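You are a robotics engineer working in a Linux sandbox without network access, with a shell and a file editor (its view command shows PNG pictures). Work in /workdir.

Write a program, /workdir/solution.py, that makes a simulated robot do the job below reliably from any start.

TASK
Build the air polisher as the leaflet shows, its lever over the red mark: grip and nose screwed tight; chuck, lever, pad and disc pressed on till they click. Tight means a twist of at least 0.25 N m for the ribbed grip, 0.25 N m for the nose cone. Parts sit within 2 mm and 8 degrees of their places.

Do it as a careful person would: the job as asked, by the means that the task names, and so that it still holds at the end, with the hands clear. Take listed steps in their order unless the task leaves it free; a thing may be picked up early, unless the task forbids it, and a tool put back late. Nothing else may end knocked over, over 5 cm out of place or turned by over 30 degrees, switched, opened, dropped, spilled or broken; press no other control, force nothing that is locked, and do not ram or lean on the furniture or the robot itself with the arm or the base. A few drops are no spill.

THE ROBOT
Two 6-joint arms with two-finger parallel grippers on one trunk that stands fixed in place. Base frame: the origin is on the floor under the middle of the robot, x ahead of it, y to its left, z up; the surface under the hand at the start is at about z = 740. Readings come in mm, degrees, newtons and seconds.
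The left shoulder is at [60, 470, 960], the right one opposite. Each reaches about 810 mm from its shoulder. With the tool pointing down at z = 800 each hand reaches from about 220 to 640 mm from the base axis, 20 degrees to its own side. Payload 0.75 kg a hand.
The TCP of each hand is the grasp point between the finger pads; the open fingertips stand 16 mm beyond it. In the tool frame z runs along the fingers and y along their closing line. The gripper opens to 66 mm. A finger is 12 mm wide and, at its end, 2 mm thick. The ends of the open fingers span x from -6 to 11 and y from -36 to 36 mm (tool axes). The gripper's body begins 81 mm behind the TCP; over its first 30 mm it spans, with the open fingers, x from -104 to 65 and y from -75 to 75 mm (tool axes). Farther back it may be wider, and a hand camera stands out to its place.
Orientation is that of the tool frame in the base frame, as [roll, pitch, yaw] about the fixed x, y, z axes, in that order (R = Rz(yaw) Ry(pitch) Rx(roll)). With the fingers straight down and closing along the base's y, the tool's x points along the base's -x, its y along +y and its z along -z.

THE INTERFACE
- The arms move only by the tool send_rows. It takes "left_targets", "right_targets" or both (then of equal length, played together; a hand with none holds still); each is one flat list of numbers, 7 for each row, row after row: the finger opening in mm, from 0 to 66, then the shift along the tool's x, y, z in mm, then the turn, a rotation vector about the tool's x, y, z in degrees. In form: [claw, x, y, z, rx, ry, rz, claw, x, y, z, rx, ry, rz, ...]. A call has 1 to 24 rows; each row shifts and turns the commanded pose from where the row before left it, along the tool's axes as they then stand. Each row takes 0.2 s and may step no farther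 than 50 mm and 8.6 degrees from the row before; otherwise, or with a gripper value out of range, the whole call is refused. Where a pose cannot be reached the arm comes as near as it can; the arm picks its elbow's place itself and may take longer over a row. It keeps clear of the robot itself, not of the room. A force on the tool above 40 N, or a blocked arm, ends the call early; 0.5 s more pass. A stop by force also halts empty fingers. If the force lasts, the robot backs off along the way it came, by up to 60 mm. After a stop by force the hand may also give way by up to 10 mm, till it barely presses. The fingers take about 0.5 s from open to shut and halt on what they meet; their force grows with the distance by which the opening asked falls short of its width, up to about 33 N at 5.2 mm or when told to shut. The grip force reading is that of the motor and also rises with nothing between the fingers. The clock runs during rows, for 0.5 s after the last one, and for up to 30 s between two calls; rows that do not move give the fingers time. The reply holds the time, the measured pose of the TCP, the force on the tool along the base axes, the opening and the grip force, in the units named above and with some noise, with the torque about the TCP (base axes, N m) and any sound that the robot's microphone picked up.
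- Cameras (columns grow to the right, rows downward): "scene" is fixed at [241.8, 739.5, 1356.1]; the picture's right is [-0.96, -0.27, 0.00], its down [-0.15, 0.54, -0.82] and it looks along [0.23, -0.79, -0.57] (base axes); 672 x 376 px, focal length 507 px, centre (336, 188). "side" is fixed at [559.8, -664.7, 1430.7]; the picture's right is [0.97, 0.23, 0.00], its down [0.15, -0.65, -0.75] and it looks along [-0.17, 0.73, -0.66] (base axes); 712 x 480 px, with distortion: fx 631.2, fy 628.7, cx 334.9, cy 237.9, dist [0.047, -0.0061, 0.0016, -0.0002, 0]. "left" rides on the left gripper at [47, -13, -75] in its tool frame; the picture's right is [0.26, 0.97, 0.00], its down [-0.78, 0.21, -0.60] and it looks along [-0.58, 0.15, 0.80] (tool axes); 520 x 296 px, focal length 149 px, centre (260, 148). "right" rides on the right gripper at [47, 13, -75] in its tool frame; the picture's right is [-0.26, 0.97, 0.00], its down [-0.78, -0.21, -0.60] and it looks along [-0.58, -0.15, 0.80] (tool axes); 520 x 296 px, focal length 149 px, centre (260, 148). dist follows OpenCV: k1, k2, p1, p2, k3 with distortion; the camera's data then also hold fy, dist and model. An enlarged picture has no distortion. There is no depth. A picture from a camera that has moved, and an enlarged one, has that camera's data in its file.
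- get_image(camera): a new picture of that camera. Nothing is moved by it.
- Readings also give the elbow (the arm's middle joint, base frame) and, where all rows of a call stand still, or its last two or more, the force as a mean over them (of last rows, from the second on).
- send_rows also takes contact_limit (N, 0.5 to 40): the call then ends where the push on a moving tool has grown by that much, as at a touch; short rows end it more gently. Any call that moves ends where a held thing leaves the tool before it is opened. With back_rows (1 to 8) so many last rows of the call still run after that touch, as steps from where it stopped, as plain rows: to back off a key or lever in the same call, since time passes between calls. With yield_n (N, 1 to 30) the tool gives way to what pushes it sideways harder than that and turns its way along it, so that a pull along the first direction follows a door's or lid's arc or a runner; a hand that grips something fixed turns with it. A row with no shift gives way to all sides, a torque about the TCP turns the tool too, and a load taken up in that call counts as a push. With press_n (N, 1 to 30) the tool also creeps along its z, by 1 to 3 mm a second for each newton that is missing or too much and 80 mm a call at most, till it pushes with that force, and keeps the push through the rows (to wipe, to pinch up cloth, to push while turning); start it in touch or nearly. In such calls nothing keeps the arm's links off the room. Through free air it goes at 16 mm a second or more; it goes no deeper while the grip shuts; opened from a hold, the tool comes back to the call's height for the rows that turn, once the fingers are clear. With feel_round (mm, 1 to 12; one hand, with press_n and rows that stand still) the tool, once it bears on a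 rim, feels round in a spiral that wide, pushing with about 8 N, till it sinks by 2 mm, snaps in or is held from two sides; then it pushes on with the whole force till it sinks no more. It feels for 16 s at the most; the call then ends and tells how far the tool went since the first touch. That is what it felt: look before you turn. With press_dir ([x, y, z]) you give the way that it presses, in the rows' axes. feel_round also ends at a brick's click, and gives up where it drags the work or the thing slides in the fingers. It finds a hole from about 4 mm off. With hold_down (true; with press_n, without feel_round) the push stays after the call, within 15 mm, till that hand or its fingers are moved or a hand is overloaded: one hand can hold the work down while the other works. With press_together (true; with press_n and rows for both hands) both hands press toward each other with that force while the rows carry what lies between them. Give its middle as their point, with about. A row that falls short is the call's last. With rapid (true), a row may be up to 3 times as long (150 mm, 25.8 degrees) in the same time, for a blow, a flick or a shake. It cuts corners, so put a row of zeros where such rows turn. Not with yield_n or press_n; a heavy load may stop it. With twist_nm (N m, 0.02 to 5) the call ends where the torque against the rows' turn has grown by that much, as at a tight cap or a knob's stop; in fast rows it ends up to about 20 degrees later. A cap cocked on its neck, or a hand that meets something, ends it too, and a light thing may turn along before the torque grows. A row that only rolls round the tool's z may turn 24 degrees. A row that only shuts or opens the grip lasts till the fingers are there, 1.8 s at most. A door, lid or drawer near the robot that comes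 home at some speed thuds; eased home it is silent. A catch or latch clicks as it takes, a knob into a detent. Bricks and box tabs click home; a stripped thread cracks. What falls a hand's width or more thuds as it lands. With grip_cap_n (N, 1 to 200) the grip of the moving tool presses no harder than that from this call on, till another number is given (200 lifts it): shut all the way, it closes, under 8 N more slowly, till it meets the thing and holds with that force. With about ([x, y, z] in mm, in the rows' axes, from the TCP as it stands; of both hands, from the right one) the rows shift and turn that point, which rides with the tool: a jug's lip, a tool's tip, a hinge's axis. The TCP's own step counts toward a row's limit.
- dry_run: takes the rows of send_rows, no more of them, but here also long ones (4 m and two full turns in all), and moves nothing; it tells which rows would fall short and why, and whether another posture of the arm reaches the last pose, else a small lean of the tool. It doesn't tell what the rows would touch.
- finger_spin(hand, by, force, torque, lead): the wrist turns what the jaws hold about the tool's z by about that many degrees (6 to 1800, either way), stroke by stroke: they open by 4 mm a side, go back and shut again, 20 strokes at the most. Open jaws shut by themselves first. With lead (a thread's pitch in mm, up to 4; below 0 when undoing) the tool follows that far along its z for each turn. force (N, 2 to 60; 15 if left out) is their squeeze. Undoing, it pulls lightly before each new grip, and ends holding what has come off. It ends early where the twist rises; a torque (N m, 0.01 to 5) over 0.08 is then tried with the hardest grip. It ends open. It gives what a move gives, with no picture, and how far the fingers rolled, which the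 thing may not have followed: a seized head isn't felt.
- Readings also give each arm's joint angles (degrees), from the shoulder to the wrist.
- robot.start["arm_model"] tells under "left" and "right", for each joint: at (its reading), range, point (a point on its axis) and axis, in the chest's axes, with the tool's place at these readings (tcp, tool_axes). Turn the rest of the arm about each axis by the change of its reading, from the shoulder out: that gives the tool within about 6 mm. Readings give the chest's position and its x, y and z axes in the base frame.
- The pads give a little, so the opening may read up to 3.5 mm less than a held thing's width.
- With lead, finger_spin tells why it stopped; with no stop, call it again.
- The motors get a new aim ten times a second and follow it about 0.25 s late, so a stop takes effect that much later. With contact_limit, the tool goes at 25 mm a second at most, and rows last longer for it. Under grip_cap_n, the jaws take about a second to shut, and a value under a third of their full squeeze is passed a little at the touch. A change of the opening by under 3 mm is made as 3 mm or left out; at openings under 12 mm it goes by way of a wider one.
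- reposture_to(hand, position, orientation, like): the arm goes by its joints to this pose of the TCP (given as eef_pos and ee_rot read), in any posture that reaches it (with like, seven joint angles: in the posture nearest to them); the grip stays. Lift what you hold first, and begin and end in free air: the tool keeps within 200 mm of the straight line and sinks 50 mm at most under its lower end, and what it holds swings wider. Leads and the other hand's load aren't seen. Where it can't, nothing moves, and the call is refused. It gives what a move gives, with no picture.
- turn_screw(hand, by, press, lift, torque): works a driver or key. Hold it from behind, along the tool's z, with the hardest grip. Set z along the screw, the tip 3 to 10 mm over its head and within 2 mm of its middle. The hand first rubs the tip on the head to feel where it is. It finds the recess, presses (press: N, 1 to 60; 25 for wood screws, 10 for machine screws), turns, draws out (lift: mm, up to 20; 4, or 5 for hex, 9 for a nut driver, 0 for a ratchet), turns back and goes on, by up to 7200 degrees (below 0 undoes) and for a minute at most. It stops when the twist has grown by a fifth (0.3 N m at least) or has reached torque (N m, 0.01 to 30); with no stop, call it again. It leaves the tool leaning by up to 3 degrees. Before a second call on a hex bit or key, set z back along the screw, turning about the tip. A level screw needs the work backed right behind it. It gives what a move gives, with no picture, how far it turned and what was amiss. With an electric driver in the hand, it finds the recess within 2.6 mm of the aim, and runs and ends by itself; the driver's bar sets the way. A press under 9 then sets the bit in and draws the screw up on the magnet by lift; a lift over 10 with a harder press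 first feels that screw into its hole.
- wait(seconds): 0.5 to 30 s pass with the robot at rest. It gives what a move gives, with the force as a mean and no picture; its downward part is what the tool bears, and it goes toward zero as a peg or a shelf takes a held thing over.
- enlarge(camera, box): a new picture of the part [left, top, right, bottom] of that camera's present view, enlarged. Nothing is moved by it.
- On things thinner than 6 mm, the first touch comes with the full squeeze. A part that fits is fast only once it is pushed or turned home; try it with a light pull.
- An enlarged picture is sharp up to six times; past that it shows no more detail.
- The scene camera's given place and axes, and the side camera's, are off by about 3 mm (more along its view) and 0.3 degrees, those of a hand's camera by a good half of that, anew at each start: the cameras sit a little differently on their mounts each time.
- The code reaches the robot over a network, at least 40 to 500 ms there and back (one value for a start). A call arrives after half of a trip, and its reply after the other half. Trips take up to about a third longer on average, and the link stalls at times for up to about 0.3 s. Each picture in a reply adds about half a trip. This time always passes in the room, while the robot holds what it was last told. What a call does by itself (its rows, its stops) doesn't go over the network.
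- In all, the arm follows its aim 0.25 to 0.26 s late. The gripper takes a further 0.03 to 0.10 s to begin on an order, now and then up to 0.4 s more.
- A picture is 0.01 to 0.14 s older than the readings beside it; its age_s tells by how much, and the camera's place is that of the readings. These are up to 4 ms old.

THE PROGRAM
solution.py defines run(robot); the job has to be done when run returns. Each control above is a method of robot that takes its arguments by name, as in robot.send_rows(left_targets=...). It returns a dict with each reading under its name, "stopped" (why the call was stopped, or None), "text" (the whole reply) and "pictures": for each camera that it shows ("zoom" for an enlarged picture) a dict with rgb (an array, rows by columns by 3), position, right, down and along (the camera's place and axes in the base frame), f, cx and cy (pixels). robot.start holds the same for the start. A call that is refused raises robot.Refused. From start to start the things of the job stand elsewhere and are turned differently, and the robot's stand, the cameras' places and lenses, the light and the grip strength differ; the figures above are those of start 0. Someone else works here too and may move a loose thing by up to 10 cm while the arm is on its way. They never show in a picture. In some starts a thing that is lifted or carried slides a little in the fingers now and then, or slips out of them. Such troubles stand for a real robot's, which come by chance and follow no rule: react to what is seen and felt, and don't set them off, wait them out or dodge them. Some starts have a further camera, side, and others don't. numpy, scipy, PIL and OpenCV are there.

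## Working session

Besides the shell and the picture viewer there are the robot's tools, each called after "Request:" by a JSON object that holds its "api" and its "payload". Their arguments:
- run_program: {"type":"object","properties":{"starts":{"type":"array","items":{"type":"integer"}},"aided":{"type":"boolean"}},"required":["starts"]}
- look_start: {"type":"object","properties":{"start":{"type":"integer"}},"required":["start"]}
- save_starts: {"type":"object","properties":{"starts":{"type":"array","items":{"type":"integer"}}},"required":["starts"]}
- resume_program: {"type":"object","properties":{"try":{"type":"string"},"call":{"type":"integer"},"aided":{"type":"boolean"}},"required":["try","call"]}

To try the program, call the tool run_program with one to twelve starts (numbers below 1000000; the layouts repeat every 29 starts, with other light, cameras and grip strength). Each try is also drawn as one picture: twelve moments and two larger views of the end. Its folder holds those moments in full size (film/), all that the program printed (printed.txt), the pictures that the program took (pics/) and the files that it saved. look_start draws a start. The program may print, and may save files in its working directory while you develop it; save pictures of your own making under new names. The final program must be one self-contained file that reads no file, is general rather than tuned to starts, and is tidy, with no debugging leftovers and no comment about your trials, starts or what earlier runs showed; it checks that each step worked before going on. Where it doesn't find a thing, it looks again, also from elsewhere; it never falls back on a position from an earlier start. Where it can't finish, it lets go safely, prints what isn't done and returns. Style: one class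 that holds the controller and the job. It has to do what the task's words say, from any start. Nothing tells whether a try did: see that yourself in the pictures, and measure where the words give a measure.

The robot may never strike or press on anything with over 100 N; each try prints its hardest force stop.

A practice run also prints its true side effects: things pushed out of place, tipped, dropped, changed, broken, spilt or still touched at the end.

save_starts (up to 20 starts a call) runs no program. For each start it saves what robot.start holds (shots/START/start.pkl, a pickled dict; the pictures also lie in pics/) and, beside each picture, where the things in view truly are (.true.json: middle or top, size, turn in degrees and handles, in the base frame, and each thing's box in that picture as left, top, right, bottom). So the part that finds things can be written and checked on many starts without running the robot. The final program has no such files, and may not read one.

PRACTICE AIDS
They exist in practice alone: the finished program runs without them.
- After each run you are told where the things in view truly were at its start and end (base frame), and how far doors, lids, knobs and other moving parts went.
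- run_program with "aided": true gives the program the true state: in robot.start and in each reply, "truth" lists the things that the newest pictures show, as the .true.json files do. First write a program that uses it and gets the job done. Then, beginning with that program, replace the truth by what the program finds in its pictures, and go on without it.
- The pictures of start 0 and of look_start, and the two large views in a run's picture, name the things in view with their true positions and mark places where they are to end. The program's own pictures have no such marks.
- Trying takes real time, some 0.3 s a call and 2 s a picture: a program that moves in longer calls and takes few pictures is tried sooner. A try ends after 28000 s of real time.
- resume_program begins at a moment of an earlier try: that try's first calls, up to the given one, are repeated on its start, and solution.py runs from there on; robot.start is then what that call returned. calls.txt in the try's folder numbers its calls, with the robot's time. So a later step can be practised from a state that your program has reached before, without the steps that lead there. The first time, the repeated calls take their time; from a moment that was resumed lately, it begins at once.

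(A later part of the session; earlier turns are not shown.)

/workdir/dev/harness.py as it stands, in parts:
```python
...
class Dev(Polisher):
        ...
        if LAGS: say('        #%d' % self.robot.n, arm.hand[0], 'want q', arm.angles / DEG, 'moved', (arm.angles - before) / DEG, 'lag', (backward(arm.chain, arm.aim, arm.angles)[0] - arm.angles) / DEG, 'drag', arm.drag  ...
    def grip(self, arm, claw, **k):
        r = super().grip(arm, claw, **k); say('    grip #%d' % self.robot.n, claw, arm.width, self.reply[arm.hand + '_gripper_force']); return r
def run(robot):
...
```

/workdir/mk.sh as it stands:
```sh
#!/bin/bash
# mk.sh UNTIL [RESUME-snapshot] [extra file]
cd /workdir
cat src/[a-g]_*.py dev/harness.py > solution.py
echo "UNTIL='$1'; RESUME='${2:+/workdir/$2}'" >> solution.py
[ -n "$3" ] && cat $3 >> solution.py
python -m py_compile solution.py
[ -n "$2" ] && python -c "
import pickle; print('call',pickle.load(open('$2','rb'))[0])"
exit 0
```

```bash
cd /workdir; sed -n 1,450p src/g_robot.py
```

```text
# ---------------------------------------------------------------- controller and job

OPEN = 66.0
SIDES = {"left": 1, "right": -1}
PLAY = spread(0.5, 0.25)
BAND_TOP = np.array([0.13, 0.5, 0.5, 0.15, -0.15, 0.1]) * DEG
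HALF_BAND = np.array([0.13, 0.83, 0.33, 0.12, 0.12, 0.15]) * DEG
LOAD_SHARE = np.array([0, 0.0125, 0, 0, 0, 0])
JITTER = np.array([0.05, 0.14, 0.22, 0.1, 0.2, 0.1]) * DEG
CREEP = np.array([0.06, 0.3, 0.25, 0.15, 0.2, 0.15]) * DEG
STIFFNESS = np.array([3.0, 4.5, 6.0, 3.0, 3.5, 3.0]) * 1000 / DEG
TWIST = 0.42
PITCH = 1.5
DRAG_DRIFT = np.array([0.01, 0.15, 0.08, 0.05, 0.05, 0.02, 0.01, 0.08, 0.03, 0.01, 0.01, 0.01, 0, 0, 0]) * DEG


class Trouble(Exception):
    """A step did not work."""


class Polisher:
    """Keeps track of arms and parts, steers the arms, and builds the polisher."""

    def __init__(self, robot):
        self.robot, self.reply, self.chance = robot, robot.start, np.random.default_rng(0)
        self.cov, self.tracked, self.things, self.clicked = np.zeros((0, 0)), [], {}, False
        self.arms = {hand: self.make_arm(hand) for hand in SIDES}

    # ------------------------------------------------------------ what is known, and how well

    def make_arm(self, hand):
        start = self.robot.start
        chain, read = chain_of(start, hand), read_pose(start, hand)
        mount = inverse(read) @ picture_pose(start["pictures"][hand])
        base = frame("base", np.eye(4))
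        tool = frame("tool", read, base)
        arm = SimpleNamespace(
            hand=hand, side=SIDES[hand], chain=chain, base=base, tool=tool, camera=frame("camera", mount, tool), mount=mount,
            lens={key: start["pictures"][hand][key] for key in ("f", "cx", "cy")}, size=start["pictures"][hand]["rgb"].shape[1::-1],
            fingers=[frame("finger", np.eye(4), tool, finger_body(side)) for side in (-1, 1)],
            palm=frame("palm", np.eye(4), tool, SHAPES["palm"]), shoulder=chain.points[1],
            angles=chain.angles, offsets=np.zeros(6), play=np.eye(4), slot=None, width=OPEN, claw=OPEN, aim=read, held=None,
            drag=np.zeros(15), drag_cov=np.diag((3 * DRAG_DRIFT) ** 2))
        self.doubt(arm, np.eye(6) * (2 * DEG) ** 2)
        self.doubt(base, spread(2.0, 0.1, pose(arm.shoulder)))
        self.doubt(tool, PLAY)
        self.doubt(arm.camera, spread(1.8, 0.2))
        self.tracked += [base, arm.camera]
        self.note(arm, read, start[hand + "_grip_width"])
        return arm

    def doubt(self, thing, cov):
        """Replaces what is known about how far a thing may be off."""
        if thing.slot is None:
            thing.slot = slice(len(self.cov), len(self.cov) + 6)
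            self.cov = np.pad(self.cov, (0, 6))
        self.cov[thing.slot] = self.cov[:, thing.slot] = 0
        self.cov[thing.slot, thing.slot] = cov

    def loosen(self, thing, cov):
        self.cov[thing.slot, thing.slot] += cov

    def add(self, name, kind, local, parent, cov):
        thing = self.things[name] = frame(name, local, parent, SHAPES[kind])
        thing.kind = kind
        self.tracked.append(thing)
        self.doubt(thing, cov)
        return thing

    def hand_over(self, thing, parent, cov, place=None):
        """Makes a thing part of another from now on."""
        place = world(thing) if place is None else place
        thing.parent, thing.local = parent, place if parent is None else inverse(world(parent)) @ place
        self.doubt(thing, cov)

    def note(self, arm, read, width=None):
        """Takes in a reading. The play between reading and truth is forgotten as the joints move."""
        angles = backward(arm.chain, read, arm.angles)[0]
        keep, slot = np.exp(-np.abs(angles - arm.angles).sum() / (40 * DEG)), arm.tool.slot
        self.cov[slot] *= keep
        self.cov[:, slot] *= keep
        self.cov[slot, slot] += (1 - keep ** 2) * PLAY
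        arm.angles, arm.play = angles, step_of(keep * twist_between(np.eye(4), arm.play))
        arm.tool.local = forward(arm.chain, angles + arm.offsets)[0] @ arm.play
        if width is not None:
            arm.width = width
            for finger, side in zip(arm.fingers, (-1, 1)):
                finger.local = pose((0, side * width / 2, 0))

    def linkage(self, free):
        """How the free frames' twists follow from all unknowns."""
        link = np.zeros((len(free), 6, len(self.cov)))
        for rows, thing in zip(link, free):
            rows[:, thing.slot] = np.eye(6)
            for arm in self.arms.values():
                if thing is arm.tool:
                    rows[:, arm.slot] = forward(arm.chain, arm.angles + arm.offsets)[1]
        return link.reshape(-1, len(self.cov))

    def absorb(self, free, priors, link, posterior):
        """Passes the outcome of a fit on to all unknowns."""
        prior = link @ self.cov @ link.T
        gain = np.linalg.solve(prior, link @ self.cov).T
        change = gain @ np.concatenate([twist_between(first, thing.local) for first, thing in zip(priors, free)])
        self.cov -= gain @ (prior - posterior) @ gain.T
        self.cov = (self.cov + self.cov.T) / 2
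        for thing in self.tracked:
            if not among(thing, free):
                nudge([thing], change[thing.slot])
        for arm in self.arms.values():
            arm.offsets = arm.offsets + change[arm.slot]
            rigid = forward(arm.chain, arm.angles + arm.offsets)[0]
            if not among(arm.tool, free):
                arm.tool.local = rigid @ arm.play @ step_of(change[arm.tool.slot])
            arm.play = inverse(rigid) @ arm.tool.local

    # ------------------------------------------------------------ looking

    def call(self, control, **arguments):
        try:
            reply = getattr(self.robot, control)(**arguments)
        except self.robot.Refused as refusal:
            raise Trouble(f"{control} was refused: {refusal}") from refusal
        self.clicked |= any(line.startswith("heard") and ("snap" in line or "click" in line) for line in reply["text"].split("\n"))
        return reply

    def look(self, arm, point, span):
        """A view from a hand's camera, enlarged till it is about span mm high around a point."""
        local = carry(inverse(world(arm.camera)), point)
        depth, size = max(local[2], 20), np.array(arm.size, float)
        half = size / 2 / np.clip(size[1] * depth ** 2 / (arm.lens["f"] * span * np.hypot(depth, local[1])), 1.05, 6)
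        middle = np.clip(local[:2] / depth * arm.lens["f"] + (arm.lens["cx"], arm.lens["cy"]), half, size - half)
        box = np.clip(np.concatenate([middle - half, middle + half]), 0, np.tile(size, 2))
        picture = self.call("enlarge", camera=arm.hand, box=box.round(2).tolist())["pictures"]["zoom"]
        self.note(arm, picture_pose(picture) @ inverse(arm.mount))
        return view_of(picture, arm.camera)

    def covers(self, view):
        hands = [each for arm in self.arms.values() for each in arm.fingers + [arm.palm] * (view.camera is not arm.camera)]
        return hands + list(self.things.values())

    def fit(self, view, things, need=0.25, covers=None, seek=True):
        """Fits things to a view. Gives how well they agree with it; under need nothing is changed."""
        covers = self.covers(view) if covers is None else covers
        samples = visible_edges(view, things, covers)
        if count_of(samples) < 12:
            return 0.0
        free = []
        for each in lineage(view.camera) + [each for sample in samples for each in lineage(sample.thing)]:
            if each.slot is not None and not among(each, free):
                free.append(each)
        link, priors = self.linkage(free), [thing.local for thing in free]
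        prior = link @ self.cov @ link.T
        if seek:
            search(samples, free, prior)
        else:
            refine(samples, free, priors, prior, (4, 3, 2, 1.5))
        samples = visible_edges(view, [sample.thing for sample in samples], covers)
        posterior = refine(samples, free, priors, prior, (1.5, 1, 1))
        score = agreement(samples).mean() if count_of(samples) >= 12 else 0.0
        self.fitted(view, samples, score, need)
        if score >= need:
            self.absorb(free, priors, link, posterior)
        else:
            for thing, first in zip(free, priors):
                thing.local = first
        return score

    def fitted(self, view, samples, score, need):
        pass

    def standing_on(self, base):
        return [thing for thing in self.things.values() if among(base, lineage(thing))]

    def pick_guess(self, views, root, guesses, cov):
        """Sets a thing, with all that stands on it, to the guessed pose that the views bear out best."""
        scores = []
        for guess in guesses:
            self.hand_over(root, root.parent, cov, guess)
            scores.append(sum(self.fit(view, self.standing_on(root), need=2, seek=False) for view in views))
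        self.hand_over(root, root.parent, cov, guesses[np.argmax(scores)])

    def locate(self, view, root, centre, radius, yaws, cov, need=0.25):
        """Looks for a thing, with all that stands on it, anywhere within a radius."""
        things, kept = self.standing_on(root), root.local
        self.pick_guess([view], root, scan(view, root, things, np.array(centre, float), radius, yaws), cov)
        if self.fit(view, things, need, seek=False) >= need:
            return True
        root.local = kept
        return False

    def calibrate(self, arm):
        """Finds how the camera sits on its mount, from the fingers in its picture."""
        edges = [frame("finger", np.eye(4), finger, finger_edges(side)) for finger, side in zip(arm.fingers, (-1, 1))]
        self.fit(self.look(arm, carry(world(arm.tool), (-12, 0, -5)), 90), edges, covers=[])

    def survey(self):
        """Finds the two boards and the fixture between them."""
        level, around = spread((40, 40, 0.3), (0.03, 0.03, 20)), np.arange(0, 360, 5) * DEG
        for arm in self.arms.values():
            self.glide(arm, pose((300, arm.side * 210, 980), leaning(-arm.side * 10 * DEG, 25 * DEG)))
            self.calibrate(arm)
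            centre = np.array([450, arm.side * 190, TABLE + BOARD_TOP])
            board = self.add(arm.hand + " board", "board", pose(centre), None, level)
            for name, (kind, x, y, z, yaw) in BOARDS[arm.hand].items():
                self.add(name, kind, pose((x, y, z), yaw=yaw * DEG), board, spread((0.6, 0.6, 0.15), (0.2, 0.2, 1)))
            if not self.locate(self.look(arm, centre - (30, 0, 0), 400), board, centre, 150, around, level):
                raise Trouble(f"the {board.name} is not to be seen")
        centre = np.mean([self.things[hand + " board"].local[:3, 3] for hand in SIDES], axis=0) + (30, 0, -BOARD_TOP)
        fixture = self.add("fixture", "fixture", pose(centre), None, level)
        for arm in self.arms.values():
            self.watch(arm, centre + UP * 90, 150)
        for arm in self.arms.values():
            view = self.look(arm, centre, 260)
            if self.locate(view, fixture, centre, 120, around, level):
                break
        else:
            raise Trouble("the fixture is not to be seen")
        ends = [colour_at(view, carry(world(fixture), (x, 0, 8))) @ (1, -1, 0) for x in (-37, 37)]
        if ends[1] > ends[0]:
            self.hand_over(fixture, None, level, world(fixture) @ pose(yaw=np.pi))
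            self.fit(view, [fixture], seek=False)
        for arm in self.arms.values():
            self.fit(self.look(arm, fixture.local[:3, 3], 200), [*self.things.values()])

    # ------------------------------------------------------------ moving

    def take_reply(self, reply):
        self.reply = reply
        for arm in self.arms.values():
            self.note(arm, read_pose(reply, arm.hand), reply[arm.hand + "_grip_width"])
        return reply

    def send(self, arm, aims, **options):
        """Plays commanded poses, one a row; the rows are rounded as the robot rounds them."""
        rows = []
        for aim in aims:
            twist = twist_between(arm.aim, aim)
            pieces = int(max(np.linalg.norm(twist[:3]) / 48, np.linalg.norm(twist[3:]) / (8.4 * DEG))) + 1
            for left in range(pieces, 0, -1):
                twist = twist_between(arm.aim, between(arm.aim, aim, 1 / left))
                shift, angle = twist[:3].round(1), (twist[3:] / DEG).round(2)
                arm.aim = arm.aim @ pose(shift, turn(angle * DEG))
                rows.append([float(arm.claw), *shift.tolist(), *angle.tolist()])
        for first in range(0, len(rows), 24):
            self.take_reply(self.call("send_rows", **{arm.hand + "_targets": sum(rows[first:first + 24], [])}, **options))
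            if self.reply["stopped"]:
                for each in self.arms.values():
                    each.aim, each.drag_cov = read_pose(self.reply, each.hand), each.drag_cov + np.diag((2 * DRAG_DRIFT) ** 2)
                raise Trouble(self.reply["stopped"])
        return self.reply

    def angles_for(self, arm, target, near=None):
        """The joint readings at which the tool truly has a pose."""
        near = arm.angles if near is None else near
        angles, miss = backward(arm.chain, inverse(arm.base.local) @ target @ inverse(arm.play), near + arm.offsets)
        return angles - arm.offsets, miss

    def lag_model(self, arm, angles, ways):
        """By how much each joint trails its command, as a usual value and as rows that weigh arm.drag.

        Friction holds a joint within a band; one that moves is at the band's edge (way 1 or -1).
        arm.drag holds how middle and half width of the bands differ from the usual, and the small
        turn by which the motors' aim falls short of the command.
        """
        half = HALF_BAND + LOAD_SHARE * angles
        short = np.linalg.inv(forward(arm.chain, angles)[1])[:, 3:]
        return BAND_TOP + (ways - 1) * half, np.hstack([np.eye(6), np.eye(6) * ways, short])

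    def lags(self, arm, angles, ways):
        usual, rows = self.lag_model(arm, angles, ways)
        return usual + rows @ arm.drag

    def aim_at(self, arm, angles, ways):
        return forward(arm.chain, angles + self.lags(arm, angles, ways))[0]

    def forget_turn(self, arm):
        arm.drag[12:] = arm.drag_cov[12:] = arm.drag_cov[:, 12:] = 0
        arm.drag_cov[12:, 12:] = np.eye(3) * (0.22 * DEG) ** 2

    def learn_lags(self, arm, before, ways):
        """Kalman update of the friction bands after a move through free air."""
        lag, moved = backward(arm.chain, arm.aim, arm.angles)[0] - arm.angles, arm.angles - before
        low, high = self.lags(arm, arm.angles, -1), self.lags(arm, arm.angles, 1)
        ways = np.where(lag > high, 1, np.where(lag < low, -1, np.where(moved * ways > CREEP, ways, 0)))
        usual, rows = self.lag_model(arm, arm.angles, ways)
        noise = np.diag((JITTER + (ways == 0) * HALF_BAND * (3, 10, 3, 0.6, 0.6, 0.6)) ** 2)
        arm.drag_cov += np.diag(DRAG_DRIFT ** 2) * (0.02 + min(1, np.abs(moved).max()))
        gain = arm.drag_cov @ rows.T @ np.linalg.inv(rows @ arm.drag_cov @ rows.T + noise)
        arm.drag += gain @ (lag - usual - rows @ arm.drag)
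        arm.drag_cov -= gain @ rows @ arm.drag_cov
        arm.drag[6:12] = np.maximum(arm.drag[6:12], -0.7 * HALF_BAND)

    def follow(self, arm, path, slack=12.0, free=True, **options):
        """Moves through joint angles, one set a row; each command leads by its joint's friction, built up by slack mm a row."""
        before, ways, aims = arm.angles, np.zeros(6), []
        self.forget_turn(arm)
        for angles, ahead in zip([before, *path], path):
            ways = np.where(np.abs(ahead - angles) * len(path) > 0.05 * DEG, np.sign(ahead - angles), ways)
            aims = aims or ramp(arm.aim, self.aim_at(arm, before, ways), slack)
            aims.append(self.aim_at(arm, ahead, ways))
        self.send(arm, aims, **options)
        if free:
            self.learn_lags(arm, before, ways)

    def trace(self, arm, poses, **options):
        path = [arm.angles]
        for place in poses:
            angles, miss = self.angles_for(arm, place, path[-1])
            if miss > 3:
                raise Trouble(f"a place is out of the {arm.hand} arm's reach")
            path.append(angles)
        self.follow(arm, path[1:], **options)

    def glide(self, arm, target, pace=25.0, **options):
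        """Moves the tool straight to a true pose, easing in and out; pace is in mm a row."""
        start = world(arm.tool)
        twist = twist_between(start, target)
        count = int(1.5 * max(np.linalg.norm(twist[:3]) / pace, np.linalg.norm(twist[3:]) / (6 * DEG))) + 2
        shares = np.arange(1, count + 1) / count
        self.trace(arm, [between(start, target, share * share * (3 - 2 * share)) for share in shares], **options)

    def slope(self, arm, point):
        """How a point of the tool moves for a turn of each joint."""
        jacobian = forward(arm.chain, arm.angles + arm.offsets)[1]
        return world(arm.tool)[:3, :3] @ (jacobian[:3] + np.cross(jacobian[3:].T, point).T)

    def slant(self, arm, point):
        """The line along which the shoulder, whose friction is least sure, lifts a point by 1 mm."""
        line = self.slope(arm, point)[:, 1]
        return line / line[2]

    def steer(self, arm, point, goal, pace=2.0, free=True, **options):
        """Takes a point of the tool a short way to a goal by shifts alone, since every turn shakes the wrist.

        Each row is the shift that does best on a sample of the friction bands that are thought possible.
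        """
        before, slope = arm.angles, self.slope(arm, point)
        weights = np.eye(3) + np.outer(UP, UP * 0.35 - self.slant(arm, point))
        lead = np.linalg.inv(forward(arm.chain, before)[1])[:, :3] @ arm.aim[:3, :3].T
        lag = backward(arm.chain, arm.aim, before)[0] - before
        drags = self.chance.multivariate_normal(arm.drag, arm.drag_cov, 32, check_valid="ignore")
        low, high = (usual + drags @ rows.T for usual, rows in (self.lag_model(arm, before, way) for way in (-1, 1)))
        low, high = np.minimum(low, lag), np.maximum(high, lag)
        gap, moved, shift, aims = goal - carry(world(arm.tool), point), np.zeros((32, 6)), np.zeros(3), []
        count = int(np.linalg.norm(gap) / pace) + 1
        for row in range(count):
            last, rough = shift, self.chance.normal(0, 0.25, (32, 3)) @ lead.T
            for width in (2 + pace, 1.5, 0.5, 0.2):
                shifts = shift + self.chance.normal(0, width, (200, 3)) * (np.arange(200) > 0)[:, None]
                commands = (lag + shifts @ lead.T)[:, None] + rough
                outcomes = np.clip(moved, commands - high, commands - low)
                misses = (outcomes @ slope.T - gap * (row + 1) / count) @ weights
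                misses[..., 2] *= 1 + 0.7 * (misses[..., 2] < 0)
                best = np.argmin((misses ** 2).sum(axis=2).mean(axis=1) + 0.002 * ((shifts - last) ** 2).sum(axis=1))
                shift = shifts[best]
            moved = outcomes[best]
            aims.append(shifted(arm.aim, shift))
        self.send(arm, aims, **options)
        if free:
            self.learn_lags(arm, before, np.sign(arm.angles - before))

    def settle(self, arm, point, goal, tolerance, depth=1.0, tries=8, free=True):
        """Steers till a point of the tool is near its goal, sideways and in depth."""
        for attempt in range(tries + 1):
            gap = goal - carry(world(arm.tool), point)
            side = np.linalg.norm(gap - gap[2] * self.slant(arm, point))
            good = side < tolerance * (1 + attempt / 8) and abs(gap[2]) < depth * (1 + attempt / 16)
            if good or attempt == tries:
                return good
            self.steer(arm, point, goal + 5 * self.slant(arm, point) * (gap[2] > depth and attempt < tries - 2), free=free)

    def lower(self, arm, point, goal, near=0.7):
        """Steers a point of the tool down to a goal in short stages. Gives up where something bears it."""
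        owed = 0.0
        while owed < 6:
            height = carry(world(arm.tool), point)[2] - goal[2]
            if height < near:
                return True
            wanted = min(height + 0.5, 9 - owed)
            self.steer(arm, point, goal + UP * (height - wanted), free=False)
            made = height - carry(world(arm.tool), point)[2] + goal[2]
            owed = max(0.0, owed * (0.4 if made > 1.5 else 1) + wanted - made)
        return False

    def grip(self, arm, claw, squeeze=None):
        arm.claw = claw
        self.send(arm, [arm.aim], grip_cap_n=squeeze or 200)

    def rest(self, arm):
        """Sets the command so that no joint pushes or creeps."""
        self.forget_turn(arm)
        self.send(arm, ramp(arm.aim, self.aim_at(arm, arm.angles, 0), 5.0))

    def travel(self, arm, target):
        """Moves to a pose over everything that stands on the table."""
        start = world(arm.tool)
        below = 25.0 if arm.held is None else max(25.0, start[2, 3] - carry(world(arm.held), arm.held.form.points)[:, 2].min())
        height = TABLE + 40
        for thing in self.things.values():
            place = world(thing)
            if thing is not arm.held and distance_to(place[:2, 3], start[:2, 3], target[:2, 3]) < 130:
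                height = max(height, carry(place, thing.form.points)[:, 2].max())
        height += below + 12
        if start[2, 3] < height - 3:
            self.glide(arm, shifted(start, UP * (height - start[2, 3])))
        self.glide(arm, shifted(target, UP * max(0, height - target[2, 3])), pace=30)
        if target[2, 3] < height:
            self.glide(arm, target)

    # ------------------------------------------------------------ taking a part

    def other(self, arm):
        return self.arms["left" if arm.hand == "right" else "right"]

    def bearing(self, arm, point):
        return np.arctan2(*(point - arm.shoulder)[1::-1])

    def strain(self, arm, place):
        """How awkward a pose is for an arm; infinite where it is out of reach."""
        wrist = carry(place, (0, 0, -200)) - arm.shoulder
        if np.linalg.norm(wrist) > 598:
            return np.inf
        guess = np.array([-np.arctan2(wrist[1], wrist[0]), 25 * DEG, 95 * DEG, 0, 40 * DEG, 0])
        angles, miss = self.angles_for(arm, place, guess)
        if miss > 0.5 or (np.abs(angles - arm.chain.limits.T) < 4 * DEG).any() or angles[4] < 8 * DEG:
            return np.inf
        return (np.exp((np.linalg.norm(wrist) - 585) / 10) + (0.25 / np.sin(angles[4])) ** 2
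                + (angles[3] / (60 * DEG)) ** 2 + (angles[5] / (90 * DEG)) ** 2)

    def seat_of(self, plan):
        return world(self.things[plan.base]) @ plan.seat

    def clearance(self, place, opening, points):
        """How far the open hand keeps from points while it comes down to a pose."""
        local = carry(inverse(place), (points - UP * np.arange(0, 100, 8)[:, None, None]).reshape(-1, 3))
        local[:, 1] = abs(local[:, 1])
        bodies = [(local - (0, opening / 2, 0), planes) for planes in FINGER.hulls] + [(local, planes) for planes in HAND.hulls]
        return min((spots @ planes[:, :3].T + planes[:, 3]).max(axis=1).min() for spots, planes in bodies)

    def choose_grasp(self, plan):
        """The arm, and the tool's pose in the part's frame, that suit both ends of the part's way best."""
        part = self.things[plan.name]
        place, seat, choices = world(part), self.seat_of(plan), []
        apart = [thing for thing in self.things.values() if thing is not part and thing.kind != "board"
                 and 20 < np.linalg.norm(world(thing)[:2, 3] - place[:2, 3]) < 220]
        points = np.concatenate([[place[:3, 3] - 100 * UP]] + [carry(world(thing), thing.form.points[::8]) for thing in apart])
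        for arm in self.arms.values():
            around = [yaw_of(place)] if plan.flat else self.bearing(arm, place[:3, 3]) + np.arange(-60, 61, 10) * DEG
            for lean, azimuth in product(np.array([20, 25, 30, 35, 40, 45]) * DEG, around):
```

```bash
cd /workdir; sed -n 450,900p src/g_robot.py
```

```text
            for lean, azimuth in product(np.array([20, 25, 30, 35, 40, 45]) * DEG, around):
                axes = place[:3, :3].T @ leaning(azimuth, lean)
                grasp = pose(plan.held_at - axes @ plan.spot, axes)
                yaw = yaw_of(seat) if plan.keyed else self.bearing(arm, seat[:3, 3]) - azimuth + yaw_of(place)
                cost = self.strain(arm, place @ grasp) + 2 * self.strain(arm, pose(seat[:3, 3], yaw=yaw) @ grasp)
                if cost < np.inf:
                    cost += ((lean - 30 * DEG) / (15 * DEG)) ** 2 + 3 * (plan.name not in BOARDS[arm.hand])
                    cost += np.exp(min(20, 2 - self.clearance(place @ grasp, min(OPEN, plan.width + 20), points) / 2))
                    choices.append((cost, len(choices), arm, grasp))
        if not choices:
            raise Trouble(f"the {plan.name} is out of reach")
        return min(choices)[2:]

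    def see_part(self, arm, part, span):
        """Looks at a part that stands by itself, with what is around it."""
        view = self.look(arm, carry(world(part), part.form.points.mean(axis=0)), span)
        if part.parent is not None:
            self.fit(view, [thing for thing in self.standing_on(lineage(part)[-1]) if thing is not part])
        return self.fit(view, [part]) >= 0.25

    def find_again(self, arm, part):
        """Looks for a part that is not where it was: first for its board, then for the part alone."""
        level, centre = spread((4, 4, 0.5), (0.3, 0.3, 6)), world(part)[:3, 3]
        board = self.things[next(hand for hand in BOARDS if part.name in BOARDS[hand]) + " board"]
        around, foot = np.arange(0, 360, 10) * DEG, -part.form.points[:, 2].min()
        kept, others = world(part), [thing for thing in self.things.values() if thing is not part]
        arm.claw = OPEN
        for back, swerve in ((40, 0), (60, 40 * DEG), (60, -40 * DEG)):
            azimuth = self.bearing(arm, centre) + swerve
            self.travel(arm, pose((*(centre - back * heading(azimuth))[:2], TABLE + 150), leaning(azimuth, 20 * DEG)))
            view = self.look(arm, centre, 300)
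            self.loosen(board, spread((3, 3, 0), (0, 0, 2)))
            if self.fit(view, [thing for thing in self.standing_on(board) if thing is not part]) < 0.25:
                self.locate(view, board, board.local[:3, 3], 120, around, spread((15, 15, 0.3), (0.03, 0.03, 10)))
                if part.parent is board and self.see_part(arm, part, 150):
                    return
            self.hand_over(part, None, level)
            guesses = [guess for height in (TABLE + BOARD_TOP + foot, TABLE + foot)
                       for guess in scan(view, part, [part], np.array([*centre[:2], height]), 120, around, keep=3)
                       if all(thing.kind == "board" or np.linalg.norm(world(thing)[:2, 3] - guess[:2, 3]) > 12 for thing in others)]
            scores = []
            for guess in guesses:
                self.hand_over(part, None, level, guess)
                close = self.look(arm, carry(guess, part.form.points.mean(axis=0)), 40 + np.ptp(part.form.points, axis=0).max())
                scores.append((self.fit(close, [part], need=2) * (count_of(visible_edges(close, [part], self.covers(close))) > 40), close))
            if scores and max(score for score, _ in scores) > 0.28:
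                best = np.argmax([score for score, _ in scores])
                self.hand_over(part, None, level, guesses[best])
                self.fit(scores[best][1], [part])
                return
            self.hand_over(part, None, level, kept)
        raise Trouble(f"the {part.name} is not to be seen")

    def reach_for(self, plan):
        """Brings an open hand over a part, and follows the part if it has been moved."""
        part = self.things[plan.name]
        for _ in range(4):
            arm, grasp = self.choose_grasp(plan)
            known, arm.claw = world(part), OPEN
            self.make_room(self.other(arm), known[:3, 3])
            self.travel(arm, shifted(known @ grasp, UP * (part.form.points[:, 2].max() - plan.held_at[2] + 40)))
            self.loosen(lineage(part)[-1], spread((1, 1, 0), (0, 0, 0.5)) * (not among(self.things["fixture"], lineage(part))))
            self.loosen(part, spread((1.5, 1.5, 0), (0.3, 0.3, 2)))
            if not self.see_part(arm, part, 150):
                self.find_again(arm, part)
            elif np.linalg.norm(twist_between(known, world(part))[:3]) < 15:
                return arm, grasp
        raise Trouble(f"the {plan.name} is not where it was seen")

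    def grips(self, arm, plan):
        return max(0.7, plan.width - (10 if plan.squeeze and plan.width > 20 else 5)) < arm.width < plan.width + 2

    def close_on(self, arm, plan, grasp):
        """Takes a part in the jaws."""
        part = self.things[plan.name]
        arm.claw = min(OPEN, plan.width + 20)
        self.glide(arm, shifted(world(part) @ grasp, UP * 9))
        if not self.see_part(arm, part, 40 + np.ptp(part.form.points, axis=0).max() * 0.8):
            raise Trouble(f"the {plan.name} is not where it was seen")
        self.settle(arm, plan.spot, carry(world(part), plan.held_at) + UP * 3, 1.0, 2.0)
        self.settle(arm, plan.spot, carry(world(part), plan.held_at), 0.5, 0.9)
        self.grip(arm, 0.0, plan.squeeze)
        if not self.grips(arm, plan):
            raise Trouble(f"the {plan.name} is not in the jaws")
        if plan.squeeze and part.kind == "pad":
            part.local = part.local @ pose(yaw=azimuth_of(world(arm.tool)) - yaw_of(world(part)))
            part.form = squashed(part.form, (arm.width + 0.5) / plan.width)
        local = inverse(world(arm.tool)) @ world(part)
        local[1, 3] -= carry(local, plan.held_at)[1]
        if plan.flat:
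            local[:3, :3] = turn(np.cross(local[:3, 1], (0, 1, 0))) @ local[:3, :3]
        part.parent, part.local, arm.held = arm.tool, local, part
        self.doubt(part, spread((1, 0.3, 1), (1, 2.5, 1), inverse(local) @ pose(plan.spot)))

    def fetch(self, plan):
        arm, grasp = self.reach_for(plan)
        mounted = among(self.things["fixture"], lineage(self.things[plan.name]))
        self.close_on(arm, plan, grasp)
        if not mounted:
            self.steer(arm, plan.spot, carry(world(arm.tool), plan.spot) + UP * 18, free=False)
        return arm

    # ------------------------------------------------------------ putting a part in

    def watch(self, arm, point, back=135, beside=None):
        """Sets a free hand where its camera sees a point of the assembly, off the azimuth of the other hand."""
        azimuth = self.bearing(arm, point)
        if beside is not None:
            azimuth -= arm.side * np.clip(85 * DEG - arm.side * (beside - azimuth), 0, 35 * DEG)
        arm.claw = OPEN
        target = pose(point - back * heading(azimuth) + UP * 75, leaning(azimuth, 28 * DEG))
        target[2, 3] = max(target[2, 3], TABLE + 135)
        if np.linalg.norm(twist_between(world(arm.tool), target)[:3]) > 12:
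            self.travel(arm, target)

    def make_room(self, arm, point):
        """Takes a free hand away from a place where the other is to work."""
        away = world(arm.tool)[:2, 3] - point[:2]
        if np.linalg.norm(away) < 120:
            self.watch(arm, point, 150)

    def observe(self, arm, point, span=60):
        """Looks with both hands at the assembly and at the part that one of them holds."""
        stack, views = self.standing_on(self.things["fixture"]), [self.look(eye, point, span) for eye in (arm, self.other(arm))]
        for view in views:
            self.fit(view, stack)
        if arm.held is not None:
            slide = spread((0.2, 0.05, 0.2), (0.15, 0.5, 0.15), inverse(arm.held.local) @ pose(PAD))
            for factor in (1, 200):
                self.loosen(arm.held, slide * factor)
                if max([self.fit(view, [arm.held]) for view in views]) >= 0.25:
                    break
            else:
                raise Trouble(f"the {arm.held.name} is not to be seen in the jaws")
        return views

    def unsettle(self):
        """Allows for the play of the parts after they have been touched."""
        for thing in self.standing_on(self.things["fixture"]):
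            if thing.parent is not None:
                play = {"pin": (0.8, 0.8, 0), "tail": (0.15, 0.15, 0.8)}.get(thing.kind, (0.15, 0.15, 0.4))
                self.loosen(thing, spread((0.1, 0.1, 0.05), play))

    def point_of(self, mate):
        return carry(world(self.things[mate[1]]), mate[2])

    def height_over(self, arm, mate):
        return carry(world(arm.held), mate[0]) - self.point_of(mate)

    def is_in(self, arm, mate):
        gap = self.height_over(arm, mate)
        return gap[2] < -1.6 and np.hypot(*gap[:2]) < 2.5 - 0.05 * gap[2]

    def approach(self, arm, plan):
        """Brings the held part upright over its first mate, from over the assembly or from beside it."""
        mate, part = plan.mates[0], arm.held
        top = max(carry(world(thing), thing.form.points)[:, 2].max() for thing in self.standing_on(self.things["fixture"]))
        clear = top - self.point_of(mate)[2] if plan.aside is None else 0.0
        aside = self.seat_of(plan)[:3, :3] @ (plan.aside or AXIS)

        def over(shift):
            free = self.bearing(arm, self.point_of(mate)) - azimuth_of(inverse(part.local))
            upright = pose(yaw=yaw_of(self.seat_of(plan)) if plan.keyed else free)
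            return shifted(upright, self.point_of(mate) + shift - carry(upright, mate[0])) @ inverse(part.local)

        self.watch(self.other(arm), self.point_of(mate) + UP * clear / 3, beside=azimuth_of(over(0)))
        self.travel(arm, over(UP * (clear + 22) + aside))
        self.unsettle()
        self.loosen(part, spread((1.5, 0.2, 1.5), (0.5, 3, 0.5), inverse(part.local) @ pose(PAD)))
        self.observe(arm, self.point_of(mate) + UP * (clear / 2 + 15), 125 + clear / 2)
        for _ in range(3):
            self.glide(arm, over(UP * (clear + 7)), pace=6)
            self.observe(arm, self.point_of(mate) + UP * (clear + 6), 70)
            if np.linalg.norm(twist_between(world(arm.tool), over(0))[3:]) < 1.3 * DEG:
                break

    def enter(self, arm, mate):
        """Aligns the held part over a mate and dips it in; where it lands on the rim, lifts it and tries again."""
        own = lambda: carry(arm.held.local, mate[0])
        if self.height_over(arm, mate)[2] > 12:
            self.lower(arm, own(), self.point_of(mate) + UP * 5, near=2.5)
            self.observe(arm, self.point_of(mate) + UP * 4, 60)
        for attempt in range(12):
            slant = self.slant(arm, own())
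            hole = self.point_of(mate) + heading(2.4 * attempt) * 0.25 * np.sqrt(attempt)
            self.settle(arm, own(), hole + 2.6 * slant, 0.35, 1.2)
            owed = 0.0
            while owed < 4 and not self.is_in(arm, mate):
                self.steer(arm, own(), hole - 3.2 * slant, pace=1.3, free=False)
                owed += 1 if self.height_over(arm, mate)[2] > 0.9 else 2
                print("   dip", self.height_over(arm, mate), self.reply[arm.hand + "_wrist_force"])
            if self.is_in(arm, mate):
                self.unsettle()
                self.observe(arm, self.point_of(mate), 60)
                print("   seen", self.height_over(arm, mate))
                if self.is_in(arm, mate):
                    return
            print("   missed")
            self.settle(arm, own(), hole + 5 * slant, 3, 2.0, free=False)
            self.unsettle()
            self.observe(arm, self.point_of(mate) + UP * 3, 55)
        raise Trouble(f"the {arm.held.name} does not go onto the {mate[1]}")

    def draw_back(self, arm):
        self.glide(arm, shifted(world(arm.tool), UP * 28 - 22 * heading(azimuth_of(world(arm.tool)))), pace=8)
        self.grip(arm, OPEN)

    def release(self, arm, plan):
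        """Opens the jaws, draws back, and tells whether the part has come to rest in its place."""
        part, seat = arm.held, self.seat_of(plan)
        self.rest(arm)
        left = world(part)
        self.grip(arm, min(OPEN, plan.width + 14))
        arm.held, part.form = None, SHAPES[part.kind]
        fallen, cov = pose((*left[:2, 3], seat[2, 3]), yaw=yaw_of(left)), spread((0.6, 0.6, 1.0), (0.8, 0.8, 1.5))
        self.hand_over(part, self.things[plan.base], cov, fallen)
        self.draw_back(arm)
        self.unsettle()
        views = [self.look(eye, carry(fallen, (0, 0, part.form.points[:, 2].max() - 10)), 80) for eye in (arm, self.other(arm))]
        for view in views:
            self.fit(view, [thing for thing in self.standing_on(self.things["fixture"]) if thing is not part])
        if part.kind == "vane" and self.is_sunk(plan, *views):
            self.hand_over(part, part.parent, spread(0.1, 0.1), self.seat_of(plan))
            return True
        shares = np.linspace(0, 1, int(max(0, left[2, 3] - seat[2, 3]) / 3) + 1)
        self.pick_guess(views, part, [between(fallen, left, share) for share in shares], cov)
        return max([self.fit(view, [part]) for view in views]) >= 0.25 and self.is_seated(plan)

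    def is_sunk(self, plan, front, side):
        """Whether a vane's red shows in its slot, and not over it."""
        def red(view, x, y, z):
            return colour_at(view, carry(self.seat_of(plan), (x, y, z))) @ (1, -1, 0)

        inside = max(red(front, x, y, 39) for x in (-2, 0, 2) for y in (-0.7, 0.7)) - red(front, 2, 6, 40)
        over = max(red(side, x, 0, 44.5) for x in (-2, 0, 2)) - red(side, 2, 6, 40)
        print("  red", inside, over)
        return inside > 0.07 and over < inside / 2

    def is_seated(self, plan):
        off = inverse(self.seat_of(plan)) @ world(self.things[plan.name])
        print("  placed", plan.name, off[:3, 3], turn_of(off) / DEG)
        proud = 2.0 if plan.pressed and not self.clicked else 0.0
        return (np.hypot(*off[:2, 3]) < plan.within and -1.9 < off[2, 3] < 1.9 + proud and tilt_of(off) < 6 * DEG
                and (not plan.keyed or abs(yaw_of(off)) < 6 * DEG))

    def insert(self, arm, plan):
        if not self.is_in(arm, plan.mates[0]):
            self.approach(arm, plan)
        for mate in plan.mates:
            if not self.is_in(arm, mate):
                self.enter(arm, mate)
        origin = arm.held.local[:3, 3]
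        self.lower(arm, origin, self.seat_of(plan)[:3, 3] + UP * plan.let_go)
        print("   down", (inverse(self.seat_of(plan)) @ world(arm.held))[:3, 3], self.reply[arm.hand + "_wrist_force"])

    def recover(self, plan):
        """Frees the hands after a trouble; a part that has left the jaws is taken to stand under them."""
        for arm in self.arms.values():
            self.rest(arm)
            part = arm.held
            if part is not None and self.grips(arm, plan):
                continue
            if part is not None:
                place = world(part)
                place = pose((*place[:2, 3], TABLE + BOARD_TOP - part.form.points[:, 2].min()), yaw=yaw_of(place))
                arm.held, part.form = None, SHAPES[part.kind]
                self.hand_over(part, None, spread((4, 4, 0.5), (0.3, 0.3, 6)), place)
            if arm.claw < OPEN:
                self.grip(arm, min(OPEN, plan.width + 14))
                self.draw_back(arm)

    def mount(self, name):
        plan, self.clicked = STEPS[name], False
        finish = self.screw if plan.screwed else self.snap if plan.pressed else self.release
        for _ in range(6):
            try:
                arm = next((arm for arm in self.arms.values() if arm.held is not None), None) or self.fetch(plan)
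                self.insert(arm, plan)
                if finish(arm, plan):
                    return
            except Trouble as trouble:
                print(f"{name}: {trouble}")
                self.recover(plan)
        raise Trouble(f"the {name} does not sit in its place")

    # ------------------------------------------------------------ pressing

    def press(self, arm, point, limit):
        """Pushes straight down with a point of the tool, harder and harder, till something clicks."""
        start, pull = world(arm.tool), np.zeros(3)
        for force in [*range(6, 25, 6), 28, 31, 34]:
            gap = carry(start, point) - carry(world(arm.tool), point)
            if self.clicked or force > limit or gap[2] > 7 or np.linalg.norm(self.reply[arm.hand + "_wrist_force"]) > 36:
                break
            pull = pull + gap * (0.7, 0.7, 0)
            bend = self.slope(arm, point).T @ UP * -force / STIFFNESS
            angles = self.angles_for(arm, shifted(start, pull - UP * gap[2]))[0]
            self.send(arm, ramp(arm.aim, self.aim_at(arm, angles + bend, np.clip(bend / (0.1 * DEG), -1, 1)), 4.0))
            print("   press", force, carry(world(arm.tool), point) - carry(start, point), self.reply[arm.hand + "_wrist_force"])
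        self.rest(arm)

    def press_on_top(self, arm, plan):
        """Sets the fingertips on a part that stands in its place, and pushes it home."""
        part, (point, claw) = self.things[plan.name], plan.pressed
        axes = leaning(azimuth_of(world(arm.tool)), np.pi - tilt_of(world(arm.tool)))
        self.travel(arm, pose(carry(world(part), point) + UP * 14 - axes @ HEEL, axes))
        self.grip(arm, claw)
        self.observe(arm, carry(world(part), point), 80)
        top = carry(world(part), point)
        self.settle(arm, HEEL, top + 4 * self.slant(arm, HEEL), 0.6, 2.0)
        self.lower(arm, HEEL, top)
        self.press(arm, HEEL, 40)
        self.draw_back(arm)

    def snap(self, arm, plan):
        """Presses the held part home: in the jaws as far as their friction allows, then from above."""
        part, origin = arm.held, arm.held.local[:3, 3]
        self.press(arm, origin, 0 if plan.squeeze else 18)
        if plan.keyed and self.clicked:
            self.unsettle()
            self.observe(arm, self.seat_of(plan)[:3, 3], 70)
            mark = carry(world(self.things["fixture"]) @ STEPS["tail"].seat, plan.seat[:3, 3])
            self.settle(arm, origin, np.array([*mark[:2], world(part)[2, 3]]), 0.5, 3.0, tries=2, free=False)
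        seated = self.release(arm, plan)
        for _ in range(3):
            if seated and not self.clicked:
                self.press_on_top(arm, plan)
                self.loosen(part, spread((0.5, 0.5, 1.0), 1.0))
                self.unsettle()
                self.observe(arm, carry(world(part), plan.pressed[0]), 80)
                seated = self.is_seated(plan)
        return self.clicked

    # ------------------------------------------------------------ turning

    def swing(self, arm, centre, angle, sink=0.0, pace=4 * DEG, **options):
        """Turns the tool about an upright axis."""
        start, count = shifted(world(arm.tool), -centre), int(abs(angle) / pace) + 1
        shares = np.arange(1, count + 1) / count
        self.trace(arm, [pose(centre - UP * sink * share, yaw=angle * share) @ start for share in shares], **options)

    def stroke_of(self, arm, plan, lean):
        """The azimuths between which the jaws can well be swung round a part in its seat."""
        centre = carry(self.seat_of(plan), plan.held_at)
        ends = []
        for way in (1, -1):
            azimuth = self.bearing(arm, centre)
            for _ in range(10):
                axes = leaning(azimuth + way * 5 * DEG, lean)
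                if self.strain(arm, pose(centre - axes @ plan.spot, axes)) > 3:
                    break
                azimuth += way * 5 * DEG
            ends.append(azimuth)
        return ends

    def wind(self, arm, plan, azimuth, lean, lift, pace, **options):
        """Swings the jaws round a part to an azimuth, lift mm higher than they would hold it in its seat."""
        start, centre = azimuth_of(world(arm.tool)), carry(self.seat_of(plan), plan.held_at + UP * lift)
        turns = [leaning(each, lean) for each in np.linspace(start, azimuth, int(abs(azimuth - start) / pace) + 2)[1:]]
        self.trace(arm, [pose(centre - axes @ plan.spot, axes) for axes in turns], **options)
        return start - azimuth_of(world(arm.tool))

    def twist_on(self, arm, plan):
        """The torque in N m that the hand reads about the axis of the assembly."""
        lever = (world(arm.tool)[:3, 3] - self.seat_of(plan)[:3, 3]) / 1000
        return self.reply[arm.hand + "_moment"][2] + np.cross(lever, self.reply[arm.hand + "_wrist_force"])[2]

    def screw(self, arm, plan):
        """Screws the held part down, stroke by stroke, till the twist has twice grown well past what is asked."""
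        part, lean = arm.held, np.pi - tilt_of(world(arm.tool))
        first, last = self.stroke_of(arm, plan, lean)
        self.watch(self.other(arm), carry(self.seat_of(plan), plan.held_at), 175, beside=last)
        lift, twists, stalls = (inverse(self.seat_of(plan)) @ world(part))[2, 3], [], 0
        for stroke in range(int(2400 * DEG / (first - last))):
            azimuth, tight = azimuth_of(world(arm.tool)), False
            while azimuth > last and not tight:
                azimuth = max(last, azimuth - max(8 * DEG, (lift - 0.6) * np.pi / PITCH))
                turned = self.wind(arm, plan, azimuth, lean, lift - 1, 5 * DEG, free=False)
                twists.append(self.twist_on(arm, plan))
                tight = twists[-1] > np.median(twists[:6]) + TWIST
                lift = max(0.0, lift - PITCH * turned / (2 * np.pi))
                print("   stroke", stroke, round(turned / DEG), round(lift, 1), round(twists[-1], 2), self.reply[arm.hand + "_moment"], self.reply[arm.hand + "_wrist_force"], carry(world(arm.tool), plan.spot) - carry(self.seat_of(plan), plan.held_at))
            stalls = stalls + 1 if tight else 0
            self.rest(arm)
            self.grip(arm, OPEN)
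            arm.held = None
            self.hand_over(part, self.things[plan.base], spread((0.3, 0.3, 0.6), 0.4), shifted(self.seat_of(plan), UP * lift))
            if stalls < 2:
                self.wind(arm, plan, (first + last) / 2 + 20 * DEG if stalls else first, lean, lift, 7 * DEG)
            if stalls or stroke % 3 == 0:
                self.unsettle()
                self.observe(arm, carry(world(part), plan.held_at - UP * 10), 110)
                lift = (inverse(self.seat_of(plan)) @ world(part))[2, 3]
            if stalls == 2:
                self.draw_back(arm)
                return self.is_seated(plan)
            self.settle(arm, plan.spot, carry(self.seat_of(plan), plan.held_at + UP * lift), 1.5, 1.5, tries=4)
            self.grip(arm, 0.0)
        raise Trouble(f"the {plan.name} does not get tight")

    def turn_rotor(self, yaw, period, within):
        """Turns the rotor by its shaft, with a light grip, to a yaw or one that is a period off."""
        rotor, tail, arm = self.things["rotor"], self.things["tail"], self.arms["right"]
        plan = step("rotor", 8, PAD, (0, 0, 76), "tail", (0, 0, 39), [], squeeze=10)
        for _ in range(6):
            angle, top = wrap(yaw - yaw_of(world(rotor)), period), carry(world(rotor), plan.held_at)
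            print("   rotor off by", angle / DEG)
            if abs(angle) < within:
                return self.watch(arm, carry(world(rotor), (0, 0, 40)))
            angle /= np.ceil(abs(angle) / (50 * DEG))
            axes = leaning(self.bearing(arm, top) - angle / 2, 32 * DEG)
            grasp = pose(top - axes @ plan.spot, axes)
            self.watch(self.other(arm), carry(world(rotor), (0, 0, 50)), 150)
            arm.claw = 28
            if np.linalg.norm(carry(world(arm.tool), plan.spot) - top) > 10:
                self.travel(arm, shifted(grasp, UP * 30))
            self.close_on(arm, plan, inverse(world(rotor)) @ grasp)
            self.swing(arm, top, angle, free=False)
            self.rest(arm)
            self.grip(arm, 28)
            arm.held = None
            self.hand_over(rotor, tail, spread(0.3, (0.5, 0.5, 4)), pose(self.seat_of(plan)[:3, 3], yaw=yaw_of(world(rotor))))
            self.unsettle()
            self.observe(arm, carry(world(rotor), (0, 0, 42)), 60)
        raise Trouble("the rotor does not turn")

    def mount_vane(self, name):
        plan, arm = STEPS[name], self.arms["left"]
        rotor = self.things["rotor"]
        yaw = self.bearing(arm, world(rotor)[:3, 3]) - yaw_of(plan.seat)
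        if len(self.standing_on(rotor)) == 1:
            off = yaw - yaw_of(world(rotor))
            self.hand_over(rotor, rotor.parent, spread(0.2, (0.4, 0.4, 1)), world(rotor) @ pose(yaw=off - wrap(off, np.pi / 2)))
        self.turn_rotor(yaw, 2 * np.pi, 12 * DEG)
        self.mount(name)

    def stages(self):
        stages = [("survey", self.survey)]
        for name in STEPS:
            if name == "upper plate":
                stages.append(("rotor turn", lambda: self.turn_rotor(yaw_of(world(self.things["tail"])), np.pi / 2, 4 * DEG)))
            stages.append((name, lambda name=name: (self.mount_vane if "vane" in name else self.mount)(name)))
        return stages + [("withdraw", self.withdraw)]



    def withdraw(self):
        for arm in self.arms.values():
            self.travel(arm, pose((300, arm.side * 210, 980), leaning(-arm.side * 10 * DEG, 25 * DEG)))
```

```bash
cd /workdir; sed -i 's/def grip(self, arm, claw, \*\*k):/def grip(self, arm, claw, *a, **k):/; s/super().grip(arm, claw, \*\*k)/super().grip(arm, claw, *a, **k)/' dev/harness.py; grep -n "def grip" -A1 dev/harness.py; ./mk.sh withdraw; ls runs | tail -15
```

```text
47:    def grip(self, arm, claw, *a, **k):
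48-        r = super().grip(arm, claw, *a, **k); say('    grip #%d' % self.robot.n, claw, arm.width, self.reply[arm.hand + '_gripper_force']); return r
026_start0
027_start0
028_start0
029_start1
029_start10
029_start11
029_start12
029_start2
029_start3
029_start4
029_start5
029_start6
029_start7
029_start8
029_start9
```

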